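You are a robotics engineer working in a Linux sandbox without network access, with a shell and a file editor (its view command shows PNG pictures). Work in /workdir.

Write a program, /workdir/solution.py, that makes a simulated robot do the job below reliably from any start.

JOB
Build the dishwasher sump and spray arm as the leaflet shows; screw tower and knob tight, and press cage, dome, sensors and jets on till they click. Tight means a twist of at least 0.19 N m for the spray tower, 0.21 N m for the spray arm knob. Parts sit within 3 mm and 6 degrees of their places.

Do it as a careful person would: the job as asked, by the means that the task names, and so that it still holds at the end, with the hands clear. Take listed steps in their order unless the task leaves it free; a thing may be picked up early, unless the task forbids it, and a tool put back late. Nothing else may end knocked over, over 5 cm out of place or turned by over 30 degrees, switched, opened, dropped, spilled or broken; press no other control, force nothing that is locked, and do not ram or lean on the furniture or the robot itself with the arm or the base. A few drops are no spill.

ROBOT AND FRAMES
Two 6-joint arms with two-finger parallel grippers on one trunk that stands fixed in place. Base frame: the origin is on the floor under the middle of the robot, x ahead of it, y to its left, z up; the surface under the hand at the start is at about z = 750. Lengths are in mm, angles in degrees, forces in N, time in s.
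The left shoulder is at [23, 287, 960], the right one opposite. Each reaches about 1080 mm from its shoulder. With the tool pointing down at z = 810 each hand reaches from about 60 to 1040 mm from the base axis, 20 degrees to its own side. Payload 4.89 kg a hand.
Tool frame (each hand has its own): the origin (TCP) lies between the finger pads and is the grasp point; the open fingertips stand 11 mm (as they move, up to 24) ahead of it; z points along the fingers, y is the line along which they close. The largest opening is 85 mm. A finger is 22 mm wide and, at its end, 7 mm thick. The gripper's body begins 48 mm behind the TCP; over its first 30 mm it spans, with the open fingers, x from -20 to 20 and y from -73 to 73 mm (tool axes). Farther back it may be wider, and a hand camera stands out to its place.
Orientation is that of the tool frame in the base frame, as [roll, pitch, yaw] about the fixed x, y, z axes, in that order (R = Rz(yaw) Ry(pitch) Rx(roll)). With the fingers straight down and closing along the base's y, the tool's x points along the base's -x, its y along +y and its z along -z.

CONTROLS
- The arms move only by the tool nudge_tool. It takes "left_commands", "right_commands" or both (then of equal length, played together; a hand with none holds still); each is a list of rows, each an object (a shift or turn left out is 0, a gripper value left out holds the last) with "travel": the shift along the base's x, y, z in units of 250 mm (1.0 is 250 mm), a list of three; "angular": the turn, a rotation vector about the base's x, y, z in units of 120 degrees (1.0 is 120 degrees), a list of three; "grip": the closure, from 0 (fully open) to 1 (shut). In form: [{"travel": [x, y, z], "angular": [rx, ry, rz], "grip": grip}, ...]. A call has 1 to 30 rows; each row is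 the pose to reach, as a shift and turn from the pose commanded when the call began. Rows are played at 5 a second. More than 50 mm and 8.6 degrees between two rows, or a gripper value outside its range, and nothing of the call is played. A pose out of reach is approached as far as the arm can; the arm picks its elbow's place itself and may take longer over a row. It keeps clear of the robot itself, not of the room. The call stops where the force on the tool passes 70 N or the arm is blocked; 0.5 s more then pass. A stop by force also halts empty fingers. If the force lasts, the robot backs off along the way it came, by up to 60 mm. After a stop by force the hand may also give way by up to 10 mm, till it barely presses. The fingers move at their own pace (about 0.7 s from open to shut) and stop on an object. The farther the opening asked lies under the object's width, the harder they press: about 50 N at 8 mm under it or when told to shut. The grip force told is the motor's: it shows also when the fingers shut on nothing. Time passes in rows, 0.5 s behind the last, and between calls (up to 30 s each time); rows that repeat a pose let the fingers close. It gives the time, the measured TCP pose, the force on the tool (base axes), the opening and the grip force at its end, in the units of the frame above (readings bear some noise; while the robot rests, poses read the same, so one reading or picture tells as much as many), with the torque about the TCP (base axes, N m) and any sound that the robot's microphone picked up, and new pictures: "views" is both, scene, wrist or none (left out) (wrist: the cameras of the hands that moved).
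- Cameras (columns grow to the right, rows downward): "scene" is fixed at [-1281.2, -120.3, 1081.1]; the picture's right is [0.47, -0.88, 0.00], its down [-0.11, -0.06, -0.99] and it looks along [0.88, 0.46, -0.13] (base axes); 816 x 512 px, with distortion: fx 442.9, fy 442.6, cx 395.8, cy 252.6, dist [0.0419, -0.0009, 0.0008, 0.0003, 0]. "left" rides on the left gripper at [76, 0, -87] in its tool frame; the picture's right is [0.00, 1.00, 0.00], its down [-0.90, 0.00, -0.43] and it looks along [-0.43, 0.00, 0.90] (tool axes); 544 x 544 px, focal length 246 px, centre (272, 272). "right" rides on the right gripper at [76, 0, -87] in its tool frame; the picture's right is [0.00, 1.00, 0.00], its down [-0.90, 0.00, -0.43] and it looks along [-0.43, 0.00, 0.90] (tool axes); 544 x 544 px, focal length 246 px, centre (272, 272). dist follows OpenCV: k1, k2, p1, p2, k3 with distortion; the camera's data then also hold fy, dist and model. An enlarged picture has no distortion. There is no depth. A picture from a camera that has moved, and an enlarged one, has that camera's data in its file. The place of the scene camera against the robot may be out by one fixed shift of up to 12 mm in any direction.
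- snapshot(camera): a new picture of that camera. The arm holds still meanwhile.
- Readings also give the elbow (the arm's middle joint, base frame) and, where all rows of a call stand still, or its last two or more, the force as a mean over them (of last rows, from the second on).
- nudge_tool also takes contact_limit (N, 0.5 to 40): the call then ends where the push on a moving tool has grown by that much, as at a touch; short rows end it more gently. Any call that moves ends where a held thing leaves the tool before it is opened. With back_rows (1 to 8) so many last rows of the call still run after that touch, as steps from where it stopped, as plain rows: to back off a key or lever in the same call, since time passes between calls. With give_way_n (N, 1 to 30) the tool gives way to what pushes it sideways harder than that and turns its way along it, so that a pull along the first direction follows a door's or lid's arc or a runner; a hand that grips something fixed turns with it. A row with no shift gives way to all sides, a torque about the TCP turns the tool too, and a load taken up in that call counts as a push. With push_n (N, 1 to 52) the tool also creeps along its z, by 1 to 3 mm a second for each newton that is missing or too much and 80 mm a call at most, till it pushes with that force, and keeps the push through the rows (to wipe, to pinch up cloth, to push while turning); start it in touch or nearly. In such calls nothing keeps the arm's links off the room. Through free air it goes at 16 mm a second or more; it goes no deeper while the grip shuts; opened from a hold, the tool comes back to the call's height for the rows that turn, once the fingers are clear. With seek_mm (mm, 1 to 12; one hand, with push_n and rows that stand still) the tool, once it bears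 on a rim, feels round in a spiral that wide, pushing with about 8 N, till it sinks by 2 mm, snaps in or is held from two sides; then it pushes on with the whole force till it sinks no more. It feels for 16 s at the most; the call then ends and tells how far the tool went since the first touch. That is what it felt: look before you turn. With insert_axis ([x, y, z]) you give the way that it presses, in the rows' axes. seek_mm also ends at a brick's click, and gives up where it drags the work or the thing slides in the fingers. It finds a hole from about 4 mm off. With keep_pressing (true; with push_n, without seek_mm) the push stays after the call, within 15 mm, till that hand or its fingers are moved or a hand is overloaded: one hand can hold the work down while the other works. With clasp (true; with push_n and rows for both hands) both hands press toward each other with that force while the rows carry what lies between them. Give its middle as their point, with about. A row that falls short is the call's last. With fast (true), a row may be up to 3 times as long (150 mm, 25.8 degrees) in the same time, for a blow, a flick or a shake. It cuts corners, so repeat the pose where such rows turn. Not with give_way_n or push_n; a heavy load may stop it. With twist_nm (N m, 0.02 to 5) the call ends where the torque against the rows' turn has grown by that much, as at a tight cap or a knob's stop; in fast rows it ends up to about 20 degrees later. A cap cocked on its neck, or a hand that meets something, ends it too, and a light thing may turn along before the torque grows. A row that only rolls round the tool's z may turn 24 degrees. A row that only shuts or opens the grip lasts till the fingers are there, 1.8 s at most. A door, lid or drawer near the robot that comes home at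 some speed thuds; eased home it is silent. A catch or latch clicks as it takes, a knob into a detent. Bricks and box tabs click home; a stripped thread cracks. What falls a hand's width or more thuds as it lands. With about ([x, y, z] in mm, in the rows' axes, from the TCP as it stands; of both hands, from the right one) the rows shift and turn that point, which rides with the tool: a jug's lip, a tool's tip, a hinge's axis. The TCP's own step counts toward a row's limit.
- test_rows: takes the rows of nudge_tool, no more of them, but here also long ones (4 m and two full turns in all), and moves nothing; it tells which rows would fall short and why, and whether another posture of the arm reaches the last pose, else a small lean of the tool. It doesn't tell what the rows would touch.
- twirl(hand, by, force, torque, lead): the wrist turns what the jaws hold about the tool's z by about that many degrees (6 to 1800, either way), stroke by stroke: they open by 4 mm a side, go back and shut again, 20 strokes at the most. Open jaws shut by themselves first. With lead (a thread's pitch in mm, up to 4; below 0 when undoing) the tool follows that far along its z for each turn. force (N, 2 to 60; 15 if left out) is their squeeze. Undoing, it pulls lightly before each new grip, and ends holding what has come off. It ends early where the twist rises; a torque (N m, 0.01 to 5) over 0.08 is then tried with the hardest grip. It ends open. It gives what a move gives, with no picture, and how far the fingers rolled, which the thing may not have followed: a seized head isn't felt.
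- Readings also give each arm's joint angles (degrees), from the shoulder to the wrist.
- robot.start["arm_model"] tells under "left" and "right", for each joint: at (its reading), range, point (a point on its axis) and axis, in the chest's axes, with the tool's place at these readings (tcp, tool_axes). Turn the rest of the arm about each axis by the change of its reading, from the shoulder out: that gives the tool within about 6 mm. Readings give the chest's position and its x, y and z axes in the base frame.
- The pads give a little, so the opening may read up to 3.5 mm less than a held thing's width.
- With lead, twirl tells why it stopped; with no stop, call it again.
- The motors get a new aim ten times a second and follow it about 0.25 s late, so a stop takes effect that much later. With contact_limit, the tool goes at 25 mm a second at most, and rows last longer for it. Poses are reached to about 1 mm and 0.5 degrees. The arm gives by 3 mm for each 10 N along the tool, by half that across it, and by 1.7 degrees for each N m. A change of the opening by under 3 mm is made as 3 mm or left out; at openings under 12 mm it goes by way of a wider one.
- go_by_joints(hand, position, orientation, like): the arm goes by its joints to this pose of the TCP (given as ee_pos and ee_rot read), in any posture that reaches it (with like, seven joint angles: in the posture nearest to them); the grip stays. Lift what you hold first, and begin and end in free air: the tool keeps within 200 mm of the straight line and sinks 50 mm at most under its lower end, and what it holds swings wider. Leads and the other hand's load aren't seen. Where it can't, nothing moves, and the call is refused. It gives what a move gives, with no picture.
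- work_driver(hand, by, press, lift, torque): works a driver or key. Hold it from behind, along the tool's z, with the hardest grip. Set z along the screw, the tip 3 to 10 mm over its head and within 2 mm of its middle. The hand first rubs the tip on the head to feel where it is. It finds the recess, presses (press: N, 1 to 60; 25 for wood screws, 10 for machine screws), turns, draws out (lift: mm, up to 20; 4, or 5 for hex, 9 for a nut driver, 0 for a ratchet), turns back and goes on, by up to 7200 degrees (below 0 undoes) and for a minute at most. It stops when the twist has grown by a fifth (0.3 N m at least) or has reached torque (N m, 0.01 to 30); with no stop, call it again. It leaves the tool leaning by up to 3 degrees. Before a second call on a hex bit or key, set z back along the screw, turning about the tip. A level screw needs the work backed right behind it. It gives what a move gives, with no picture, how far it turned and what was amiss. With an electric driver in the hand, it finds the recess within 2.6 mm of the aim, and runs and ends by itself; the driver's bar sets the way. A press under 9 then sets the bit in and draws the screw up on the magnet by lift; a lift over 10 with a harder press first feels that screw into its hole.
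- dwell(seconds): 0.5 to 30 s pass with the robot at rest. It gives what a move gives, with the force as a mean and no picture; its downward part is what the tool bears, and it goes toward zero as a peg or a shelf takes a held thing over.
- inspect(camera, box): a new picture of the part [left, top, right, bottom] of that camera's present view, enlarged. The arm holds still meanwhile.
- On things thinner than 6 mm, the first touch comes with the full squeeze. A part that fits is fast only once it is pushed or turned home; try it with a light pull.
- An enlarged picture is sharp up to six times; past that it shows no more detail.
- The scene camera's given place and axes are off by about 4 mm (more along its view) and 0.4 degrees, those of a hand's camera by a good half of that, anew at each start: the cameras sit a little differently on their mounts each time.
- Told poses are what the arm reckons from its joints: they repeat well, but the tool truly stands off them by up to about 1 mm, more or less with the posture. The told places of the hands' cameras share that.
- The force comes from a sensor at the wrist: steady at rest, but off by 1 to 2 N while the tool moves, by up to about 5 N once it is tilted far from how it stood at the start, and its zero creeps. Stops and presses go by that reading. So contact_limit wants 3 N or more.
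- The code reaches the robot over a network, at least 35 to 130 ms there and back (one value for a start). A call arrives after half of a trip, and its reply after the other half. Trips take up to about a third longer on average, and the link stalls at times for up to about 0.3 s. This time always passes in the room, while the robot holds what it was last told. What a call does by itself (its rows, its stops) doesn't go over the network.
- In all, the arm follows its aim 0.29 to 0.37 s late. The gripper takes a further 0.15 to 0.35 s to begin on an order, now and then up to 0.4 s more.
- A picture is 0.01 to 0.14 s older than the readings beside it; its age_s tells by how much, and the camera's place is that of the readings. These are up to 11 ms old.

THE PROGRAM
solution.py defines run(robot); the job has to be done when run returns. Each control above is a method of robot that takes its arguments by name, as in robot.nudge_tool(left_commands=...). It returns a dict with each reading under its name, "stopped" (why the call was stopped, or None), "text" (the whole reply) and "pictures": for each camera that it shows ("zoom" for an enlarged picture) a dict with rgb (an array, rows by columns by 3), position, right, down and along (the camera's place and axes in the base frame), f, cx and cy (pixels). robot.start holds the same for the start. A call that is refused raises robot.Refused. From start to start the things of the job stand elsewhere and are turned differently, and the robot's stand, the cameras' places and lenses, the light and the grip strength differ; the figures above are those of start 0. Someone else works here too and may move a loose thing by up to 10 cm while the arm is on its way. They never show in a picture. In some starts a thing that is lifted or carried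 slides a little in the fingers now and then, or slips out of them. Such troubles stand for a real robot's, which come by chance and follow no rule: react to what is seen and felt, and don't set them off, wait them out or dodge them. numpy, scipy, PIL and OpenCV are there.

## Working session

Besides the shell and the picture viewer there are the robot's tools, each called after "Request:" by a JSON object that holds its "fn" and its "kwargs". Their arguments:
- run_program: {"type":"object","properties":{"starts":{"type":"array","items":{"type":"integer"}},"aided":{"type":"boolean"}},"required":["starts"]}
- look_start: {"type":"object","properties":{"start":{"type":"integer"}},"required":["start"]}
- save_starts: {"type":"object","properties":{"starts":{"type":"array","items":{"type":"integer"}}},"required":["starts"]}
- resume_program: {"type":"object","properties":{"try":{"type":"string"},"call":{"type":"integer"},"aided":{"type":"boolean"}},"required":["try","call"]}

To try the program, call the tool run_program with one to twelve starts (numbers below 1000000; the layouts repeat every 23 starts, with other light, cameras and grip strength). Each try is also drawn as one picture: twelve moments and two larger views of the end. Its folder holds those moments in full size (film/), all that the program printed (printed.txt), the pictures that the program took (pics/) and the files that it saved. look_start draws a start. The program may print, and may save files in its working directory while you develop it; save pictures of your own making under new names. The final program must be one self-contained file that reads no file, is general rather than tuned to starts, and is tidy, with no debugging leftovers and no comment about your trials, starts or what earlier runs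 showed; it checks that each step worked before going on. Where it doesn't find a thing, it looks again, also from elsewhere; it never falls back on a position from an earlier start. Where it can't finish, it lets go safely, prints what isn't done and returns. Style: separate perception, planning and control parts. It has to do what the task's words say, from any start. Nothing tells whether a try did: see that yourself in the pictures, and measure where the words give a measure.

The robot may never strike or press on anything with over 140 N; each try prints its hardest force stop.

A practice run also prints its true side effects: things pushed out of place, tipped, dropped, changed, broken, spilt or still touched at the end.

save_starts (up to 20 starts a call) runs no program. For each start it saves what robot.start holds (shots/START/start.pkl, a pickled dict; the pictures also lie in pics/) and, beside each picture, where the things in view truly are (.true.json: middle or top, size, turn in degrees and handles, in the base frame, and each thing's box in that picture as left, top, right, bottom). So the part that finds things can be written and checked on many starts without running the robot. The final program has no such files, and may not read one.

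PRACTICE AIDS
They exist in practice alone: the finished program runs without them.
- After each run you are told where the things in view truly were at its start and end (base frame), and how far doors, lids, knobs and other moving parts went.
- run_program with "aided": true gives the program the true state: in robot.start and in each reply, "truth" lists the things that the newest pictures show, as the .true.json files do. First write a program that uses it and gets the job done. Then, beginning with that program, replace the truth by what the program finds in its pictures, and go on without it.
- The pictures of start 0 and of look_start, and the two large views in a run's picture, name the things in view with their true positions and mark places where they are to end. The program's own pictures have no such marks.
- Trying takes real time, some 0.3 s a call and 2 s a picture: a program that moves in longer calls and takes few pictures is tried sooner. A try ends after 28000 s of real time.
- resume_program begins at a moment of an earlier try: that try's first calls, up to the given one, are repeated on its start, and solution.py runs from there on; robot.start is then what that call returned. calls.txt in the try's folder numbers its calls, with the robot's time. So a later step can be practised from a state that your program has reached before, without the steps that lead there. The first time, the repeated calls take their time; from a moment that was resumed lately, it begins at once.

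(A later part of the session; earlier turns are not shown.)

```bash
cd /workdir; for s in 166 171 169 168 167; do echo "#### $s"; sed -n '/== setting the spray arm straight/,$p' runs/038_start$s/notes.txt | grep "drive\|turned\|TRUE\|tighten" | awk '/TRUE/{printf "%s\n", $0; next} {printf "%s", $0}' | sed "s/\[[0-9]* p[0-9]*\]//g; s/'//g" | cut -c1-150 | head -24; done
```

```text
#### 166
   TRUE {tower: -155,  knob: 5, y arm: -83} -135.00
   drive -0.01 0.44 2 0   TRUE {tower: -155,  knob: -3, y arm: -90} -135.00
   drive 0.75 2.45 13.40 0.62   TRUE {tower: -155,  knob: -10, y arm: -97} -135.00
   drive 0.97 9.65 20.01 5.00   TRUE {tower: -155,  knob: -17, y arm: -105} -135.00
   drive 1.13 17.20 24.81 9.15   TRUE {tower: -155,  knob: -25, y arm: -112} -135.00
   drive 0.81 23.10 24.81 12.19   TRUE {tower: -155,  knob: -32, y arm: -119} -135.00
   drive 1.26 25.15 28.78 12.87   TRUE {tower: -155,  knob: -39, y arm: -127} -135.00
   drive 1.78 27.15 30 14.32   TRUE {tower: -155,  knob: -46, y arm: -134} -135.00
   drive 1.07 28.95 30 15.46   TRUE {tower: -155,  knob: -53, y arm: -141} -135.00
   drive 1.45 29.40 30 15.88   TRUE {tower: -155,  knob: -60, y arm: -149} -135.00
   drive 1.75 29.35 30 16.00   TRUE {tower: -155,  knob: -67, y arm: -155} -136.00
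   drive 1.76 29.00 30 16.00   TRUE {tower: -154,  knob: -71, y arm: -159} -139.00
   drive 1.80 29.35 30 16.00   TRUE {tower: -155,  knob: -76, y arm: -165} -141.00
   drive 2.03 27.75 30 16.00   TRUE {tower: -155,  knob: -80, y arm: -168} -145.00
   turned -97.28 [ 1.5 27.3] 1.50   TRUE {tower: -155,  knob: -80, y arm: -169} -145.00
   TRUE {tower: -155,  knob: -80, y arm: -170} -145.00
   drive 0.20 -0.03 25 0   TRUE {tower: -155,  knob: -82, y arm: -172} -147.00
   drive 1.63 19.40 30 10.01   TRUE {tower: -155,  knob: -85, y arm: -175} -149.00
   turned -10.74 [ 2.2 25.4] 2.16   TRUE {tower: -155,  knob: -85, y arm: -176} -149.00
   TRUE {tower: -155,  knob: -85, y arm: -175} -149.00
#### 171
   drive -0.19 0.23 2 0   TRUE {tower: -88,  knob: 11, y arm: -88} -132.00
   drive 0.88 1.40 17.53 0.71   TRUE {tower: -88,  knob: 4, y arm: -96} -132.00
   drive 0.76 13.85 17.53 7.16   TRUE {tower: -88,  knob: -3, y arm: -103} -132.00
   drive 1.50 18.90 30 8.63   TRUE {tower: -88,  knob: -11, y arm: -111} -132.00
   drive 1.16 27.25 30 13.07   TRUE {tower: -88,  knob: -18, y arm: -118} -132.00
   drive 1.54 29.55 30 14.17   TRUE {tower: -88,  knob: -25, y arm: -125} -132.00
   drive 1.78 29.75 30 14.35   TRUE {tower: -88,  knob: -33, y arm: -133} -132.00
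   drive 1.99 29.30 30 14.45   TRUE {tower: -88,  knob: -40, y arm: -140} -132.00
   drive 1.45 29.30 30 14.73   TRUE {tower: -88,  knob: -47, y arm: -148} -132.00
   drive 2.26 29.65 30 15.01   TRUE {tower: -88,  knob: -55, y arm: -155} -132.00
   drive 2.52 29.95 30 15.15   TRUE {tower: -88,  knob: -59, y arm: -160} -135.00
   drive 2.10 29.30 30 15.17   TRUE {tower: -88,  knob: -63, y arm: -164} -139.00
   drive 2.03 29.00 30 15.45   TRUE {tower: -89,  knob: -67, y arm: -168} -142.00
   turned -99.01 [ 2.2 28.9] 2.15   TRUE {tower: -88,  knob: -67, y arm: -168} -143.00
   TRUE {tower: -88,  knob: -67, y arm: -169} -143.00
   drive 0.00 0.47 25 0   TRUE {tower: -88,  knob: -69, y arm: -171} -145.00
   drive 1.75 21.00 30 9.81   TRUE {tower: -88,  knob: -72, y arm: -174} -148.00
   turned -11.24 [ 1.1 26.4] 1.08
#### 169
   drive 0.14 0.06 2 0   TRUE {tower: -137,  knob: 91, y arm: -91} -135.00
   drive 0.21 2.05 2 0.78   TRUE {tower: -137,  knob: 83, y arm: -98} -135.00
   drive 0.24 1.45 2 0.76   TRUE {tower: -137,  knob: 76, y arm: -106} -135.00
   drive 0.20 2.60 2 0.98   TRUE {tower: -137,  knob: 68, y arm: -113} -135.00
   drive 0.05 1.00 2 0.74   TRUE {tower: -137,  knob: 61, y arm: -121} -135.00
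   drive 0.31 2.40 2 1.14   TRUE {tower: -137,  knob: 54, y arm: -128} -135.00
   drive 0.20 1.75 2 0.98   TRUE {tower: -137,  knob: 46, y arm: -135} -135.00
   drive 0.32 2.55 2 1.08   TRUE {tower: -137,  knob: 39, y arm: -143} -135.00
   drive 0.30 1.80 2 0.86   TRUE {tower: -137,  knob: 31, y arm: -150} -135.00
   drive 0.33 1.90 2 0.94   TRUE {tower: -137,  knob: 26, y arm: -156} -137.00
   drive 0.23 2.65 2 0.98   TRUE {tower: -137,  knob: 23, y arm: -159} -141.00
   drive 0.25 2.10 2 0.72   TRUE {tower: -137,  knob: 19, y arm: -163} -145.00
   drive 0.37 0.75 2 0.68   TRUE {tower: -137,  knob: 16, y arm: -166} -149.00
   turned -97.15 [0.4 1.7] 0.39   drive 0.14 0.03 25 0   TRUE {tower: -137,  knob: 9, y arm: -173} -149.00
   drive 0.66 19.30 25 9.99   TRUE {tower: -137,  knob: 5, y arm: -180} -149.00
   turned -14.18 [ 1.1 23. ] 1.12
#### 168
   drive 0.04 0.52 2 0   TRUE {tower: -146,  knob: -36, y arm: -90} -133.00
   drive 0.19 2.55 2 0.59   TRUE {tower: -146,  knob: -44, y arm: -97} -133.00
   drive 0.46 1.85 4.83 0.37   TRUE {tower: -146,  knob: -51, y arm: -105} -133.00
   drive 0.46 3.50 4.94 1.56   TRUE {tower: -146,  knob: -58, y arm: -112} -133.00
   drive 0.43 4.35 4.94 2.14   TRUE {tower: -146,  knob: -66, y arm: -120} -133.00
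   drive 0.46 4.45 4.94 2.38   TRUE {tower: -146,  knob: -73, y arm: -127} -133.00
   drive 0.39 5.45 4.94 2.57   TRUE {tower: -146,  knob: -81, y arm: -135} -133.00
   drive 0.47 3.90 5.20 2.37   TRUE {tower: -146,  knob: -88, y arm: -142} -133.00
   drive 0.44 5.90 5.20 2.89   TRUE {tower: -146,  knob: -96, y arm: -150} -133.00
   drive 0.44 5.05 5.20 2.61   TRUE {tower: -146,  knob: -103, y arm: -157} -133.00
   drive 0.64 5.05 10.13 2.67   TRUE {tower: -146,  knob: -111, y arm: -165} -133.00
   drive 0.61 8.50 10.13 4.71   TRUE {tower: -146,  knob: -118, y arm: -172} -133.00
   drive 0.49 9.90 10.13 5.36   TRUE {tower: -147,  knob: -122, y arm: -178} -134.00
   turned -98.01 [ 1.1 10.6] 1.06   TRUE {tower: -146,  knob: -122, y arm: -179} -134.00
#### 167
   TRUE {tower: -129,  knob: -152, y arm: 100} -137.00
   drive -0.05 0.20 2 0   TRUE {tower: -130,  knob: -159, y arm: 92} -137.00
   drive 0.72 0.70 12.74 0.72   TRUE {tower: -130,  knob: -167, y arm: 85} -137.00
   drive 1.05 10.50 22.50 5.54   TRUE {tower: -130,  knob: -174, y arm: 77} -137.00
   drive 0.94 20.95 22.50 10.33   TRUE {tower: -130,  knob: 179, y arm: 70} -137.00
   drive 1.27 21.50 29.04 10.95   TRUE {tower: -130,  knob: 171, y arm: 63} -137.00
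   drive 1.31 26.25 30 13.97   TRUE {tower: -130,  knob: 164, y arm: 55} -137.00
   drive 1.63 29.85 30 15.47   TRUE {tower: -130,  knob: 156, y arm: 48} -137.00
   drive 1.75 30.05 30 15.53   TRUE {tower: -130,  knob: 149, y arm: 40} -137.00
   drive 1.96 29.05 30 15.51   TRUE {tower: -130,  knob: 141, y arm: 32} -137.00
   drive 1.87 29.75 30 15.89   TRUE {tower: -130,  knob: 134, y arm: 25} -137.00
   drive 1.75 29.60 30 15.99   TRUE {tower: -130,  knob: 129, y arm: 19} -139.00
   drive 2.03 29.45 30 16.00   TRUE {tower: -130,  knob: 125, y arm: 16} -143.00
   drive 2.17 28.30 30 16.00   TRUE {tower: -130,  knob: 123, y arm: 13} -148.00
   turned -99.52 [ 2.2 26.9] 2.18   TRUE {tower: -130,  knob: 122, y arm: 12} -148.00
   drive -0.05 0.32 25 0   TRUE {tower: -130,  knob: 120, y arm: 10} -151.00
   drive 1.71 18.55 30 9.87   TRUE {tower: -130,  knob: 118, y arm: 8} -154.00
   turned -11.91 [ 1.9 27. ] 1.87   TRUE {tower: -130,  knob: 117, y arm: 7} -154.00
   TRUE {tower: -129,  knob: 118, y arm: 7} -154.00
```

```bash
cd /workdir; cat src/c_perception.py
```

```text
from b_models import *  # DEV
# ======================================================================================
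# Perception
# ======================================================================================


class Camera:
    """A hand's camera. Its mount (pose in the tool frame) is refined from pictures."""

    def __init__(self, picture, tool):
        told = np.eye(4)
        told[:3] = np.column_stack([picture[key] for key in ("right", "down", "along", "position")])
        told[:3, :3] = Rotation.from_matrix(told[:3, :3]).as_matrix()
        self.mount = inverse(tool) @ told
        self.focal = picture["f"]
        self.size = picture["rgb"].shape[0]
        self.grey = np.full(3, 0.55)


class View:
    """A picture of a hand's camera, with the pose and the opening of the hand at that moment."""

    def __init__(self, picture, camera, tool, opening):
        self.camera, self.tool, self.opening = camera, tool, opening
        self.rgb = picture["rgb"]
        self.focal, self.centre = picture["f"], np.array([picture["cx"], picture["cy"]]) - 0.5
        blur = max(0.8, 0.25 * self.focal / camera.focal)
        self.smooth = cv2.GaussianBlur(self.rgb.astype(np.float32) / 255, (0, 0), blur)
        self.lab = cv2.cvtColor(self.smooth, cv2.COLOR_RGB2Lab) * np.float32([1, 1.3, 1.3])
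        self.clear = np.ones(self.rgb.shape[:2], np.uint8)
        for corners in corners_of(hand_boxes(opening)[:7]):
            outline = cv2.convexHull(self.project(carry(tool, corners)).round().astype(np.int32))
            cv2.fillConvexPoly(self.clear, outline, 0)
        margin = 2 * round(3 * self.focal / camera.focal) + 1
        self.clear = cv2.erode(self.clear, np.ones((margin, margin), np.uint8), borderValue=0)
        self.maps = {}

    @property
    def pose(self):
        return self.tool @ self.camera.mount

    @property
    def eye(self):
        return origin(self.pose)

    def depth(self, points):
        return (points - self.eye) @ self.pose[:3, 2]

    def project(self, points):
        pose = self.pose
        local = (np.reshape(points, (-1, 3)) - pose[:3, 3]) @ pose[:3, :3]
        pixels = self.centre + self.focal * local[:, :2] / np.maximum(local[:, 2:], 1)
        return pixels.reshape(*np.shape(points)[:-1], 2)

    def rays(self, pixels):
        slopes = (np.asarray(pixels, float) - self.centre) / self.focal
        return np.concatenate([slopes, np.ones_like(slopes[..., :1])], axis=-1) @ self.pose[:3, :3].T

    def on_level(self, pixels, height):
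        """Where the rays through pixels meet a level plane."""
        rays = self.rays(pixels)
        return self.eye + rays * (height - self.eye[2]) / np.minimum(rays[..., 2:], -1e-3)

    def shows(self, points, screens=()):
        """Which points are in the picture, and behind neither the hand nor one of the given bodies."""
        pixels = self.project(points)
        shown = ((pixels > 0) & (pixels < len(self.rgb) - 1)).all(axis=-1)
        shown[shown] = self.clear[tuple(pixels[shown].round().astype(int).T[::-1])] > 0
        for body in screens:
            shown[shown] = ~body.hides(points[shown], self.eye)
        return shown

    def edge_map(self, blur):
        """Per pixel: the edge's strength times cosine and sine of twice its angle, and whether it is in clear view."""
        blur = 2 ** (round(2 * math.log2(max(blur, 0.7))) / 2)
        if blur not in self.maps:
            lab = cv2.GaussianBlur(self.lab, (0, 0), blur)
            dx, dy = (cv2.Sobel(lab, cv2.CV_32F, *order) * math.hypot(blur, 0.8) / 8 for order in ((1, 0), (0, 1)))
            xx, yy, xy = (dx * dx).sum(axis=2), (dy * dy).sum(axis=2), (dx * dy).sum(axis=2)
            scale = self.clear / (xx + yy + 2.0)
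            self.maps[blur] = np.dstack([(xx - yy) * scale, 2 * xy * scale, self.clear]).astype(np.float32)
        return self.maps[blur]

    def likeness(self, colour):
        """Per pixel, from 0 to 1: how well it suits a colour of the palette, and better than wood does."""
        if colour not in self.maps:
            logs = np.log(self.smooth / np.float32(self.camera.grey) + 0.06)
            red, blue, light = logs[..., 0] - logs[..., 1], logs[..., 2] - logs[..., 1], logs.mean(axis=2)
            own, wood = (
                np.exp(-0.5 * (((red - r) ** 2 + (blue - b) ** 2) / spread ** 2
                               + (light - np.clip(light, dark, bright)) ** 2 / 0.2 ** 2))
                for r, b, spread, dark, bright in (PALETTE[colour], PALETTE["wood"]))
            self.maps[colour] = own / (own + (colour != "wood") * wood + 0.05)
        return self.maps[colour]

    def fill(self, colour):
        """Like `likeness`, but nil where the hand is in the way; a mesh has to show its weave too."""
        if ("fill", colour) not in self.maps:
            fill = self.clear * self.likeness(colour)
            if colour == "mesh":
                scale = self.focal / self.depth(self.on_level(np.array(self.clear.shape) / 2, TABLE_HEIGHT + 50))
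                light = np.log(self.smooth.mean(axis=2) + 0.03)
                light = cv2.GaussianBlur(light, (0, 0), 0.7 * scale) - cv2.GaussianBlur(light, (0, 0), 2.5 * scale)
                least = cv2.cornerMinEigenVal(light, round(10 * scale)) * scale ** 2
                fill *= np.clip(12 * np.sqrt(np.maximum(least, 0)) - 0.2, 0, 1)
            self.maps["fill", colour] = fill
        return self.maps["fill", colour]


def sample(image, pixels):
    """The image's values at any array of pixel positions."""
    count = pixels.size // 2
    flat = np.zeros((count // 1024 + 1, 1024, 2), np.float32)
    flat.reshape(-1, 2)[:count] = pixels.reshape(-1, 2)
    values = cv2.remap(image, flat, None, cv2.INTER_LINEAR, borderMode=cv2.BORDER_REPLICATE)
    return values.reshape(-1, *image.shape[2:])[:count].reshape(pixels.shape[:-1] + image.shape[2:])


def visible_edges(body, view, others):
    """The body's edges that the view shows, in the body's frame."""
    points, tangents = body.shape.edges(carry(inverse(body.pose), view.eye))
    shown = view.shows(carry(body.pose, points), {body, *others})
    return points[shown], tangents[shown]


def match_edges(view, points, tangents, reach):
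    """Seeks an edge of the picture within `reach` mm across each model edge.

    Gives the directions of search (base frame), how far along them the edge lies, and its contrast.
    """
    across = unit(np.cross(tangents, points - view.eye))
    pixel = float(np.median(view.depth(points))) / view.focal
    step = max(0.5 * pixel, reach / 24)
    count = math.ceil(max(reach, 1.5 * pixel) / step) + 2
    offsets = np.arange(-count, count + 1) * step
    start = view.project(points)
    pace = view.project(points + across) - start
    profile = sample(view.lab, start[:, None] + offsets[None, :, None] * pace[:, None])
    contrast = np.linalg.norm(profile[:, 2:] - profile[:, :-2], axis=-1) * max(pixel, 0.2, step) / step
    before, middle, after = contrast[:, :-2], contrast[:, 1:-1], contrast[:, 2:]
    nearness = np.exp(-(offsets[2:-2] / offsets[-3]) ** 2)
    merit = np.where((middle >= before) & (middle >= after), np.sqrt(middle) * nearness, 0)
    best = np.arange(len(points)), merit.argmax(axis=1)
    bend = np.minimum(before[best] - 2 * middle[best] + after[best], -1e-6)
    distance = offsets[2:-2][best[1]] + step * np.clip(0.5 * (before[best] - after[best]) / bend, -0.5, 0.5)
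    return across, distance, np.where(merit[best] > 0, middle[best], 0)


def align(body, views, freedom, reaches, others=(), axes=np.eye(3), riders=(), camera=None):
    """Moves the body, with those that ride on it, till their edges lie on those of the pictures.

    `freedom` tells how far the pose may be off, along and about `axes` (0 holds it);
    `reaches` are the shrinking widths of the search. A given camera's mount is fitted too.
    """
    group = [body, *riders]
    spread = np.hstack([freedom, (3, 3, 3, 0.4, 0.4, 0.4) if camera else np.zeros(6)])
    moved = np.zeros(12)
    for round_, reach in enumerate(reaches):
        if round_ % 3 == 0:
            edges = [(view, member, *visible_edges(member, view, [*group, *others]))
                     for view in views for member in group]
        slopes, gaps, weights = [np.zeros((0, 12))], [np.zeros(0)], [np.zeros(0)]
        for view, member, points, tangents in edges:
            if len(points) < 5:
                continue
            points = carry(member.pose, points)
            across, distance, contrast = match_edges(view, points, tangents @ member.pose[:3, :3].T, reach)
            mount = view.tool[:3, :3]
            slopes.append(np.hstack([
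                across @ axes, np.radians(np.cross(points - body.middle, across)) @ axes,
                -across @ mount, -np.radians(np.cross(points - view.eye, across)) @ mount]))
            gaps.append(distance)
            weights.append(np.clip(contrast / 6 - 0.15, 0, 1))
        slopes, gaps, weights = np.vstack(slopes) * spread, np.hstack(gaps), np.hstack(weights)
        step = np.zeros(12)
        for _ in range(4):
            trust = weights / (1 + ((gaps - slopes @ step) / max(0.15, reach / 4)) ** 2) / max(0.5, reach) ** 2
            step = np.linalg.solve(slopes.T @ (slopes * trust[:, None]) + np.eye(12),
                                   slopes.T @ (trust * gaps) - moved)
        moved += step
        step *= spread
        motion = shift(axes @ step[:3]) @ turn(axes @ step[3:6], body.middle)
        for member in group:
            member.pose = motion @ member.pose
        if camera:
            camera.mount = shift(step[6:9]) @ turn(step[9:], origin(camera.mount)) @ camera.mount


def grid(reach, step):
    """Level offsets that fill a disc."""
    line_ = np.arange(-(reach // step), reach // step + 1) * step
    offsets = np.array([(x, y, 0.0) for x in line_ for y in line_])
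    return offsets[np.linalg.norm(offsets, axis=1) <= reach]


def thinned(count, *arrays):
    keep = np.linspace(0, len(arrays[0]) - 1, min(count, len(arrays[0]))).astype(int)
    return [array[keep] for array in arrays]


def edge_support(view, points, tangents, offsets, tolerance):
    """For each offset of some model edges: the mean support by the picture's edges, and the share in view."""
    moved = offsets[:, None] + points
    start = view.project(moved)
    dx, dy = np.moveaxis(unit(view.project(moved + tangents) - start), -1, 0)
    blur = tolerance * view.focal / max(float(np.median(view.depth(moved))), 60)
    cosine, sine, clear = np.moveaxis(sample(view.edge_map(blur), start), -1, 0)
    share = clear.mean(axis=1)
    return (cosine * (dy * dy - dx * dx) - 2 * sine * dx * dy).mean(axis=1) / np.maximum(share, 0.6), share


def peaks(scores, places, count, distance):
    """Indices of the best scores whose places lie apart."""
    found, free = [], np.ones(len(scores), bool)
    while free.any() and len(found) < count:
        found.append(int(np.where(free, scores, -np.inf).argmax()))
        free &= np.linalg.norm(places - places[found[-1]], axis=1) > distance
    return found


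def find_housing(view, table):
    """The housing in a view, and how well it fits: first its rim, then the turn that suits its ports."""
    centre = view.eye * (1, 1, 0) + Z * table
    offsets = grid(600, 6)
    rim, _ = edge_support(view, *circle(centre + Z * 43, 107, 12), offsets, 2.5)
    found = []
    for index in peaks(rim, offsets, 3, 60):
        body = Body(HOUSING, shift(centre + offsets[index]))
        points, tangents = thinned(400, *HOUSING.edges(carry(inverse(body.pose), view.eye)))
        tops = points[:, 2] > 42
        nearby = grid(6, 3)
        trials = [(pose, edge_support(view, carry(pose, points[tops]), tangents[tops] @ pose[:3, :3].T, nearby, 1.5)[0])
                  for pose in (body.pose @ turn(Z * yaw) for yaw in range(0, 360, 4))]
        pose, support = max(trials, key=lambda trial: trial[1].max())
        body.pose = shift(nearby[support.argmax()]) @ pose
        align(body, [view], (10, 10, 5, 0, 0, 5), (4, 3, 3, 2, 2, 1.5))
        points, tangents = visible_edges(body, view, ())
        if len(points) > 100:
            support, _ = edge_support(view, carry(body.pose, points), tangents @ body.pose[:3, :3].T, np.zeros((1, 3)), 0.7)
            found.append((support[0], body))
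    return max(found, key=lambda pair: pair[0], default=(0, None))


def visible_faces(body, view, others):
    """Points of the body's surface that face the camera, and their colours."""
    points, normals = body.points, body.shape.normals @ body.pose[:3, :3].T
    facing = ((normals * unit(view.eye - points)).sum(axis=1) > 0.35) & view.shows(points)
    points, colours = thinned(250, points[facing], body.shape.colours[facing])
    shown = view.shows(points, {body, *others})
    return points[shown], colours[shown]


def colour_support(view, points, colours, offsets):
    """For each offset of some coloured points: how well the picture's colours suit them."""
    pixels = view.project(offsets[:, None] + points)
    return sum(sample(view.likeness(colour), pixels[:, colours == colour]).sum(axis=1)
               for colour in set(colours)) / len(colours)


def supports(body, view, others, offsets, tolerance, within=math.inf, count=400):
    """For each offset of a body: the support by the view's edges and by its colours, from 0 to 1.

    Only what lies `within` that distance of the body's axis counts.
    """
    edges, tangents = visible_edges(body, view, others)
    near = np.hypot(*edges[:, :2].T) < within
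    edges, tangents = thinned(count, edges[near], tangents[near])
    faces, colours = visible_faces(body, view, others)
    near = np.hypot(*carry(inverse(body.pose), faces)[:, :2].T) < within
    faces, colours = thinned(count // 2, faces[near], colours[near])
    if len(edges) < 20 or len(faces) < 8:
        return np.zeros((2, len(offsets)))
    return np.array([edge_support(view, carry(body.pose, edges), tangents @ body.pose[:3, :3].T, offsets, tolerance)[0],
                     colour_support(view, faces, colours, offsets)])


def match(body, view, others=(), tolerance=0.4):
    """How well a view shows a body at its pose, from 0 to 1."""
    return float(np.prod(supports(body, view, others, np.zeros((1, 3)), tolerance)))


def presence(body, view, others=()):
    """Like `match`, for a part that is known to be there: where its edges fit well, glare may spoil its colour."""
    edges, colours = supports(body, view, others, np.zeros((1, 3)), 0.4)[:, 0]
    return float(edges * max(colours, min(0.6, 4 * (edges - 0.45))))


def evidence(body, view, others, tolerance):
    """The support by a view's edges summed over a body's edges, so that hiding some of them gains nothing."""
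    edges, tangents = visible_edges(body, view, others)
    if len(edges) < 20:
        return 0
    support, _ = edge_support(view, carry(body.pose, edges), tangents @ body.pose[:3, :3].T, np.zeros((1, 3)), tolerance)
    return len(edges) * (support[0] - 0.2)


def stands_out(body, view, others):
    """Whether a body has outlines of its own in a view, in all directions, and not just those of other bodies."""
    points, tangents = body.shape.edges(carry(inverse(body.pose), view.eye))
    points, tangents = carry(body.pose, points), tangents @ body.pose[:3, :3].T
    taken = [view.project(carry(other.pose, visible_edges(other, view, ())[0])) for other in others
             if np.linalg.norm(other.middle - body.middle) < other.shape.reach + body.shape.reach + 30]
    gaps = cKDTree(np.vstack([(-1e4, -1e4), *taken])).query(view.project(points))[0]
    front = ~body.hides(points, view.eye)
    own = front & view.shows(points, others) & (gaps > 2.5 * view.focal / view.depth(body.middle))
    sectors = np.degrees(np.arctan2(*(view.project(points + tangents) - view.project(points)).T)) % 180 // 45
    weakest = min((edge_support(view, points[chosen], tangents[chosen], np.zeros((1, 3)), 0.5)[0][0]
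                   for chosen in own & (sectors == np.arange(4)[:, None]) if chosen.sum() > 8), default=0)
    return own.sum() > 0.35 * front.sum() and weakest > 0.08


def rest_poses(shape, tilts):
    """Poses of a shape on a level top, with its middle over the origin, for given tilts."""
    poses = []
    for angle in tilts:
        pose = turn(Y * angle) @ shift(-shape.middle)
        pose = shift(-Z * carry(pose, shape.points)[:, 2].min()) @ pose
        yaws = range(0, 360, 12) if shape.wide or angle % 180 else (0,)
        poses += [turn(Z * yaw) @ pose for yaw in yaws]
    return poses


def orient(body, views, period, others=()):
    """Turns a body about its own axis to where it suits the views best."""
    step = min(8, 200 / body.shape.radius)
    tolerance = step * body.shape.radius / 130 if body.shape.wide else 0.4
    poses = [body.pose @ turn(Z * angle) for angle in np.arange(-period / 2, period / 2, step)]
    score = match if body.shape.wide else evidence
    body.pose = max(poses, key=lambda pose: sum(score(Body(body.shape, pose), view, others, tolerance) for view in views))


def spot(kind, view, places, tilts, others=(), tries=3):
    """Seeks parts of a kind at some places of support. Gives pairs (score, body), the best first."""
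    shape = kind.shape
    blur = 0.4 * min(shape.radius, 30) * view.focal / float(np.median(view.depth(places)))
    small = cv2.resize(view.likeness(shape.colour) * view.clear, None, fx=0.25, fy=0.25, interpolation=cv2.INTER_AREA)
    middles = places + Z * min(shape.height / 2, shape.radius)
    tint = sample(cv2.GaussianBlur(small, (0, 0), blur / 4), (view.project(middles) - 1.5) / 4)
    places = places[(tint > (0.4 if shape.wide else 0.12)) & view.shows(middles)]
    tiles = np.unique(places[:, :2] // 120, axis=0, return_inverse=True)[1].ravel()
    trials = []
    for tile, pose in itertools.product(np.unique(tiles), rest_poses(shape, tilts)):
        inside = places[tiles == tile]
        centre = inside[np.linalg.norm(inside - inside.mean(axis=0), axis=1).argmin()]
        edges, colours = supports(Body(shape, shift(centre) @ pose), view, (), inside - centre,
                                  2 if shape.wide else 1, 60, 100)
        scores = colours * (edges + 0.5)
        trials += [(scores[index], shift(inside[index]) @ pose) for index in peaks(scores, inside, tries, 12)]
    if not trials:
        return []
    scores, poses = map(np.array, zip(*trials))
    marks = np.array([[0, 0, 0, 1], [0, 0, shape.height, 1], [30 * shape.wide, 0, 0, 1]]).T
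    found = []
    for index in peaks(scores, (poses @ marks).reshape(len(poses), -1), tries, 10):
        body = Body(shape, poses[index])
        slant = 8 if 1 < tilt(body.pose) < 179 else 0
        if shape.wide:
            orient(body, [view], 24, others)
        align(body, [view], (3, 3, 0, slant, slant, 5), (4, 3, 2, 1.5) if shape.wide else (2, 1.5), others)
        if kind.period and not shape.wide:
            orient(body, [view], kind.period, others)
        align(body, [view], (3, 3, 0, slant, slant, 5), (1.5, 1, 1, 0.7), others)
        found.append((match(body, view, others), body))
    return sorted(found, key=lambda pair: -pair[0])


@functools.cache
def aspects(shape):
    """How a shape looks from all round, about its middle.

    Gives the directions and, for each: edges, their tangents, faces, their colours, and points beside its outline.
    """
    heights = np.linspace(-0.99, 0.99, 140)[:, None]
    directions = np.sqrt(1 - heights ** 2) * np.vstack([ring(1, 137.5 * row) for row in range(140)]) + heights * Z
    looks = []
    for eye in shape.middle + directions * (200 + shape.reach):
        edges, tangents = shape.edges(eye)
        edges, tangents = (array[~shape.hides(edges, eye)] for array in (edges, tangents))
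        facing = (shape.normals * unit(eye - shape.points)).sum(axis=1) > 0
        faces, colours = thinned(200, shape.points[facing], shape.colours[facing])
        faces, colours = (array[~shape.hides(faces, eye)] for array in (faces, colours))
        across = unit(np.cross(tangents, edges - eye)) * min(shape.radius / 5, 5)
        beside = np.vstack([edges + across, edges - across])
        beside = beside[~shape.hides(beside + unit(beside - eye) * 2 * shape.reach, eye)]
        looks.append([array[np.linspace(0, len(array) - 1, count).astype(int)] for array, count in (
            (edges - shape.middle, 80), (tangents, 80), (faces - shape.middle, 40), (colours, 40),
            (beside - shape.middle, 40))])
    return directions, *map(np.array, zip(*looks))


def rate_poses(shape, view, turns, places, tolerance):
    """How well a view suits each of many turns of a shape, with its middle at as many places."""
    directions, *looks = aspects(shape)
    nearest = (turns.inv().apply(view.eye - places) @ directions.T).argmax(axis=1)
    edges, tangents, faces, colours, beside = (look[nearest] for look in looks)
    axes = turns.inv().as_matrix()
    faces, beside = (view.project(points @ axes + places[:, None]) for points in (faces, beside))
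    inside = sum(sample(view.fill(colour), faces) * (colours == colour) for colour in np.unique(shape.colours))
    return inside.mean(axis=1) * (1 - 0.7 * sample(view.fill(shape.colour), beside).mean(axis=1)) \
        * np.maximum(edge_support(view, edges @ axes, tangents @ axes, places, tolerance)[0] + 0.3, 0)


def likely_places(shape, views, centre, reach, twins):
    """Places over a spot of the table for a part's middle, and the odds of each by its colour in the views."""
    places = centre + np.random.default_rng().uniform((-reach, -reach, 4), (reach, reach, 140), (300000, 3))
    odds = np.ones(len(places))
    for view in views:
        size = min(shape.radius, 30) * view.focal / view.depth(centre + 40 * Z)
        patch, field = (cv2.GaussianBlur(view.fill(shape.colour), (0, 0), size * share) for share in (0.3, 1.2))
        odds *= (sample(patch * (1 - 0.9 * field), view.project(places)) * view.shows(places)) ** 2
    for twin in twins:
        odds *= np.linalg.norm(places - twin.middle, axis=1) > twin.shape.radius
    return places, (odds + 1e-20) / (odds + 1e-20).sum()


def spot_anyhow(shape, views, centre, reach, twins, tries):
    """Seeks a part over a spot of the table by breeding poses: in any attitude, but a wide one face up."""
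    random, found = np.random.default_rng(), []
    pool, odds = likely_places(shape, views, centre, reach, twins)
    levers = np.ptp(shape.points, axis=0)[[1, 0, 0]].clip(50 * shape.wide)
    for _ in range(tries):
        turns, places = Rotation.random(6000), random.choice(pool, 6000, p=odds)
        if shape.wide:
            turns = Rotation.from_euler("xyz", random.normal(0, (0.4, 25 / shape.radius, 3), (6000, 3)))
        for step in np.geomspace(1, 0.3, 12) * min(8, shape.radius / 6 + 0.5):
            rates = np.prod([rate_poses(shape, view, turns, places, step * (1 if shape.wide else 0.3))
                             for view in views], axis=0) * (turns.apply(Z)[:, 2] > (0.6 if shape.wide else -2))
            parents = np.repeat(np.argsort(-rates)[:60], 7)
            noise = random.normal(0, step, (420, 6)) * (np.arange(420) % 7 > 0)[:, None]
            turns = turns[parents] * Rotation.from_rotvec(1.5 * noise[:, :3] / levers)
            places = places[parents] + noise[:, 3:]
        found.append(Body(shape, shift(places[0]) @ turn(turns[0].as_rotvec(degrees=True)) @ shift(-shape.middle)))
    return found


def pin_down(kind, body, views, others):
    """Fits a part in any attitude to some views; tells how much speaks for it, to compare it with other poses."""
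    align(body, views, (5, 5, 5, 8, 8, 8), (4, 3, 3, 2, 1.5, 1) if kind.shape.wide else (2, 2, 1.5, 1), others)
    if kind.period and not kind.shape.wide:
        orient(body, views, kind.period, others)
    align(body, views, (2, 2, 2, 4, 4, 4), (1, 1, 0.7, 0.5), others)
    return np.prod([max(0, evidence(body, view, others, 0.4)) * match(body, view, others) for view in views])


def overlap(first, second, view):
    """Whether one of two bodies covers much of the other in a view."""
    return any(front.hides(thinned(100, back.points)[0], view.eye).mean() > 0.4
               for front, back in ((first, second), (second, first)))


def find_tray(view, centre, yaw):
    """The tray near a place on the table, from its colour and then its edges; None if there is none."""
    places = centre + grid(230, 3) + Z * TRAY_FLOOR
    wooden = (sample(view.likeness("wood"), view.project(places)) > 0.6) & view.shows(places)
    if wooden.sum() < 2500:
        return None
    body = Body(TRAY, shift(*np.median(places[wooden], axis=0)[:2], centre[2]))
    rim = stacked([solid.edges(None, 8) for solid in TRAY.solids[1:]])
    points, tangents = (column[rim[0][:, 2] == TRAY_RIM] for column in rim)
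    nearby = grid(36, 2.5)
    trials = [(pose, edge_support(view, carry(pose, points), tangents @ pose[:3, :3].T, nearby, 2)[0])
              for pose in (body.pose @ turn(Z * (yaw + angle)) for angle in range(-30, 31, 2))]
    pose, support = max(trials, key=lambda trial: trial[1].max())
    body.pose = shift(nearby[support.argmax()]) @ pose
    align(body, [view], (3, 3, 0, 0, 0, 2), (3, 2, 1.5, 1.5, 1, 1))
    return body if match(body, view, tolerance=1) > 0.4 else None


def find_table_edge(view, frame):
    """The table's left edge as a pose whose y runs along it: the line where the bright top ends."""
    along = np.arange(BENCH_FRONT + 40, BENCH_BACK, 3)[:, None] * Y
    offsets = np.arange(-BENCH_WIDTH - 60, -BENCH_WIDTH + 90, 0.5)[:, None, None] * X
    trials = []
    for angle in np.arange(-12, 12.1, 0.5):
        pose = frame @ turn(Z * angle)
        inner, outer = (view.project(carry(pose, along + offsets + side * X)) for side in (1.5, -1.5))
        drop = np.clip(sample(view.lab[..., 0], inner) - sample(view.lab[..., 0], outer), -8, 8)
        plain = sample(view.likeness("white") * view.clear, inner) * (1 - sample(view.likeness("wood"), outer))
        scores = (drop * plain).mean(axis=1)
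        trials.append((scores.max(), pose @ shift(offsets[scores.argmax(), 0])))
    score, pose = max(trials, key=lambda trial: trial[0])
    return pose if score > 2 else None


def calibrate(housing, views):
    """Fits the housing's pose and the camera's mount and white balance to views from several sides."""
    camera, fits = views[0].camera, []
    pose, mount = housing.pose, camera.mount
    for offset in (np.zeros(3), *3 * ring(4)):
        housing.pose, camera.mount = pose, shift(offset) @ mount
        align(housing, views, (10, 10, 0, 0, 0, 5), (8, 6, 5, 4, 3, 3), camera=camera)
        align(housing, views, (3, 3, 3, 0, 0, 2), (3, 2, 2, 1.5, 1, 1, 0.7, 0.5, 0.5), camera=camera)
        camera.grey = np.median(np.vstack([sample(view.smooth, view.project(visible_faces(housing, view, ())[0]))
                                           for view in views]), axis=0)
        fits.append((min(match(housing, view) for view in views), housing.pose, camera.mount, camera.grey))
        if fits[-1][0] > 0.66:
            break
    score, housing.pose, camera.mount, camera.grey = max(fits, key=lambda fit: fit[0])
    return score


def follow(kind, body, view, others, play=2.5):
    """Fits a part at rest to a new view, and tells how well it shows there."""
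    spin = 3 if tilt(body.pose) > 1 else kind.spin
    align(body, [view], (play, play, 0, 0, 0, spin), (play, 1.5, 1, 1, 0.7, 0.5), others)
    return presence(body, view, others)


def fit_in_hand(kind, view, guess):
    """The pose of a held part in the tool frame, which may have slid between the pads, and its score."""
    axes, pivot = view.tool[:3, :3], carry(view.tool @ guess, kind.shape.middle)
    offsets = grid(12, 1.5)[:, (0, 2, 1)] @ axes.T
    trials = []
    for angle in range(-24, 25, 6):
        pose = turn(axes[:, 1] * angle, pivot) @ view.tool @ guess
        edges, colours = supports(Body(kind.shape, pose), view, (), offsets, 0.8, 80, 150)
        scores = colours * (edges + 0.5) - 0.004 * np.linalg.norm(offsets, axis=1) - 0.002 * abs(angle)
        trials.append((scores.max(), shift(offsets[scores.argmax()]) @ pose))
    fits = []
    for pose, bonus in ((view.tool @ guess, 0.05), (max(trials, key=lambda trial: trial[0])[1], 0)):
        body = Body(kind.shape, pose)
        align(body, [view], (2, 0.5, 2, 0.5, 4, 5 * bool(kind.period)), (2, 1.5, 1, 1, 0.7, 0.5, 0.4), axes=axes)
        fits.append((presence(body, view) + bonus, inverse(view.tool) @ body.pose))
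    return max(fits, key=lambda fit: fit[0])


def seen_apart(shape, view, first, second):
    """How far a shape at two poses seems to be apart, across the line of sight."""
    points = thinned(100, shape.points[np.hypot(*shape.points[:, :2].T) < 80])[0]
    pixels = view.project(carry(first, points)) - view.project(carry(second, points))
    return float(np.linalg.norm(pixels, axis=1).mean() * view.depth(carry(first, shape.middle)) / view.focal)
```

```bash
cd /workdir
grep -h "\] housing" runs/03[678]*/notes.txt | awk '{print substr($4,1,3)}' | sort | uniq -c; for s in 162 164; do echo "### $s"; sed -n '/DROPPED blue/,$p' runs/038_start$s/notes.txt | cut -c1-150 | tail -32; done
```

```text
     66 0.0
      6 0.2
     24 0.3
     23 0.4
    201 0.5
    638 0.6
    357 0.7
    146 0.8
### 162
  [938 p212] home in 0.84 [0.1 0.1 0. ] 0.00
  [941 p213] home in 0.81 [ 0.1 -0.2  0. ] 0.00
  [942 p213] gripped 16.80 17 [ 0.9 -0.9  1. ]
  [943 p214] in hand 0.64 0.13 [ 1.1 -0.1 -1.5] [ 0.   0.7 -0. ]
  [946 p215] arm 0.50 [  -0.3   -0.  -179.4] [-0.6 -0.5 -0.1]
  [948 p216] in hand 0.64 0.08 [ 1.4 -0.1 -1.7] [ 0.   1.2 -0. ]
  [948 p216] arm 0.52 [  -0.1   -0.  -179.3] [-0.5 -0.6 -0.1]
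  [950 p216] inserted 0.84 1 [ 0.5 -0.9  2.6]
  [953 p217] arm 0.60 [  -0.1   -0.  -179.3] [-0.4 -0.7 -0.1]
  [953 p217] seated 0.83 [0.1 0.  0. ] 0.00
== blue jet call 953 t 1856.1 cpu 292
  [960 p220] examined 0.01 [925.3 291.2 749.4] 113.08 110 (0 0 0 0 0 0 0 0 0 0 0 0 0 0 0 0 0 0 0 0 0 0 0 0)
  [1002 p237] found blue jet 0.52 [580.3 153.5 757.5] 0.00
  [1008 p240] examined 0.00 [580.  156.3 748.2] 92.20 25 (0 0 0 0 0 0 0 0 0 0 0)
blue jet: a closer look does not show it; looking again
  [1016 p243] examined 0.00 [581.3 154.1 761.4] 68.46 25 (0 0 0 0 0 0 0 0 0 0 0)
blue jet: a closer look does not show it; looking again
  [1024 p246] examined 0.01 [924.7 292.8 748.1] 112.99 110 (0 0 0 0 0 0 0 0 0 0 0 0 0 0 0 0 0 0 0 0 0 0 0 0)
  [1066 p263] found blue jet 0.52 [580.6 153.6 757.5] 0.00
  [1072 p266] examined 0.00 [580.6 155.6 748.2] 89.60 25 (0 0 0 0 0 0 0 0 0 0 0)
blue jet: a closer look does not show it; looking again
  [1080 p269] examined 0.00 [579.3 151.1 755.7] 133.52 25 (0 0 0 0 0 0 0 0 0 0 0)
blue jet: a closer look does not show it; looking again
  [1088 p272] examined 0.01 [925.4 290.9 750.9] 113.22 110 (0 0 0 0 0 0 0 0 0 0 0 0 0 0 0 0 0 0 0 0 0 0 0 0)
  [1130 p289] found blue jet 0.50 [580.4 153.8 757.5] 0.00
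  [1136 p292] examined 0.00 [580.3 155.3 749.1] 97.75 25 (0 0 0 0 0 0 0 0 0 0 0)
blue jet: a closer look does not show it; looking again
  [1144 p295] examined 0.00 [581.  152.2 748.7] 129.50 25 (0 0 0 0 0 0 0 0 0 0 0)
blue jet: a closer look does not show it; looking again
Stopped: blue jet went wrong 6 times.
Not done: orange jet, orange jet, blue jet, blue jet.
calls 1148 t 2346.7 cpu 394
### 164
  [1004 p232] home in 0.83 [-0.  -0.1  0. ] 0.00
  [1007 p233] home in 0.79 [ 0.1 -0.2  0. ] 0.00
  [1008 p233] gripped 16.70 17 [2.4 1.3 1.2]
  [1009 p234] in hand 0.74 0.16 [ 1.  -0.  -1.2] [-0.   0.2  0. ]
  [1013 p235] arm 0.53 [ 0.  -0.3  0.9] [0.5 0.5 0. ]
  [1015 p236] in hand 0.69 0.20 [ 1.3 -0.1 -1.2] [-0.   1.9  0. ]
  [1015 p236] arm 0.45 [ 0.  -0.4  0.8] [ 0.4  0.5 -0. ]
  [1021 p236] inserted 0.62 1 [3.5 1.  1.3]
  [1024 p237] arm 0.61 [ 0.  -0.4  0.8] [ 0.2  0.3 -0. ]
  [1024 p237] seated 0.80 [-0.2 -0.  -0. ] -0.00
== blue jet call 1024 t 1951.3 cpu 318
  [1030 p240] examined 0.01 [821.3 328.  763.8] 82.47 110 (0 0 0 0 0 0 0 0 0 0 0 0 0 0 0 0 0 0 0 0 0 0 0 0)
  [1071 p257] found blue jet 0.32 [664.2  80.  758.7] 93.64
  [1078 p260] examined 0.00 [665.2  77.5 761.3] 3.48 25 (0 0 0 0 0 0 0 0 0 0 0)
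blue jet: a closer look does not show it; looking again
  [1085 p263] examined 0.00 [665.   76.9 758.2] 177.42 25 (0 0 0 0 0 0 0 0 0 0 0)
blue jet: a closer look does not show it; looking again
  [1093 p266] examined 0.01 [816.4 334.4 758.6] 83.12 110 (0 0 0 0 0 0 0 0 0 0 0 0 0 0 0 0 0 0 0 0 0 0 0 0)
  [1134 p283] found blue jet 0.40 [664.7  79.6 758.7] 96.10
  [1141 p286] examined 0.00 [665.5  77.8 752.8] 4.45 25 (0 0 0 0 0 0 0 0 0 0 0)
blue jet: a closer look does not show it; looking again
  [1148 p289] examined 0.00 [665.3  77.7 753.5] 88.59 25 (0 0 0 0 0 0 0 0 0 0 0)
blue jet: a closer look does not show it; looking again
  [1156 p292] examined 0.01 [819.5 326.1 761.1] 100.71 110 (0 0 0 0 0 0 0 0 0 0 0 0 0 0 0 0 0 0 0 0 0 0 0 0)
  [1197 p309] found blue jet 0.28 [666.2  81.1 758.7] 90.76
  [1204 p312] examined 0.00 [665.1  76.7 757. ] 174.13 25 (0 0 0 0 0 0 0 0 0 0 0)
blue jet: a closer look does not show it; looking again
  [1211 p315] examined 0.00 [665.4  77.9 748.6] 84.19 25 (0 0 0 0 0 0 0 0 0 0 0)
blue jet: a closer look does not show it; looking again
Stopped: blue jet went wrong 6 times.
Not done: orange jet, orange jet, blue jet, blue jet.
calls 1215 t 2439.5 cpu 425
```

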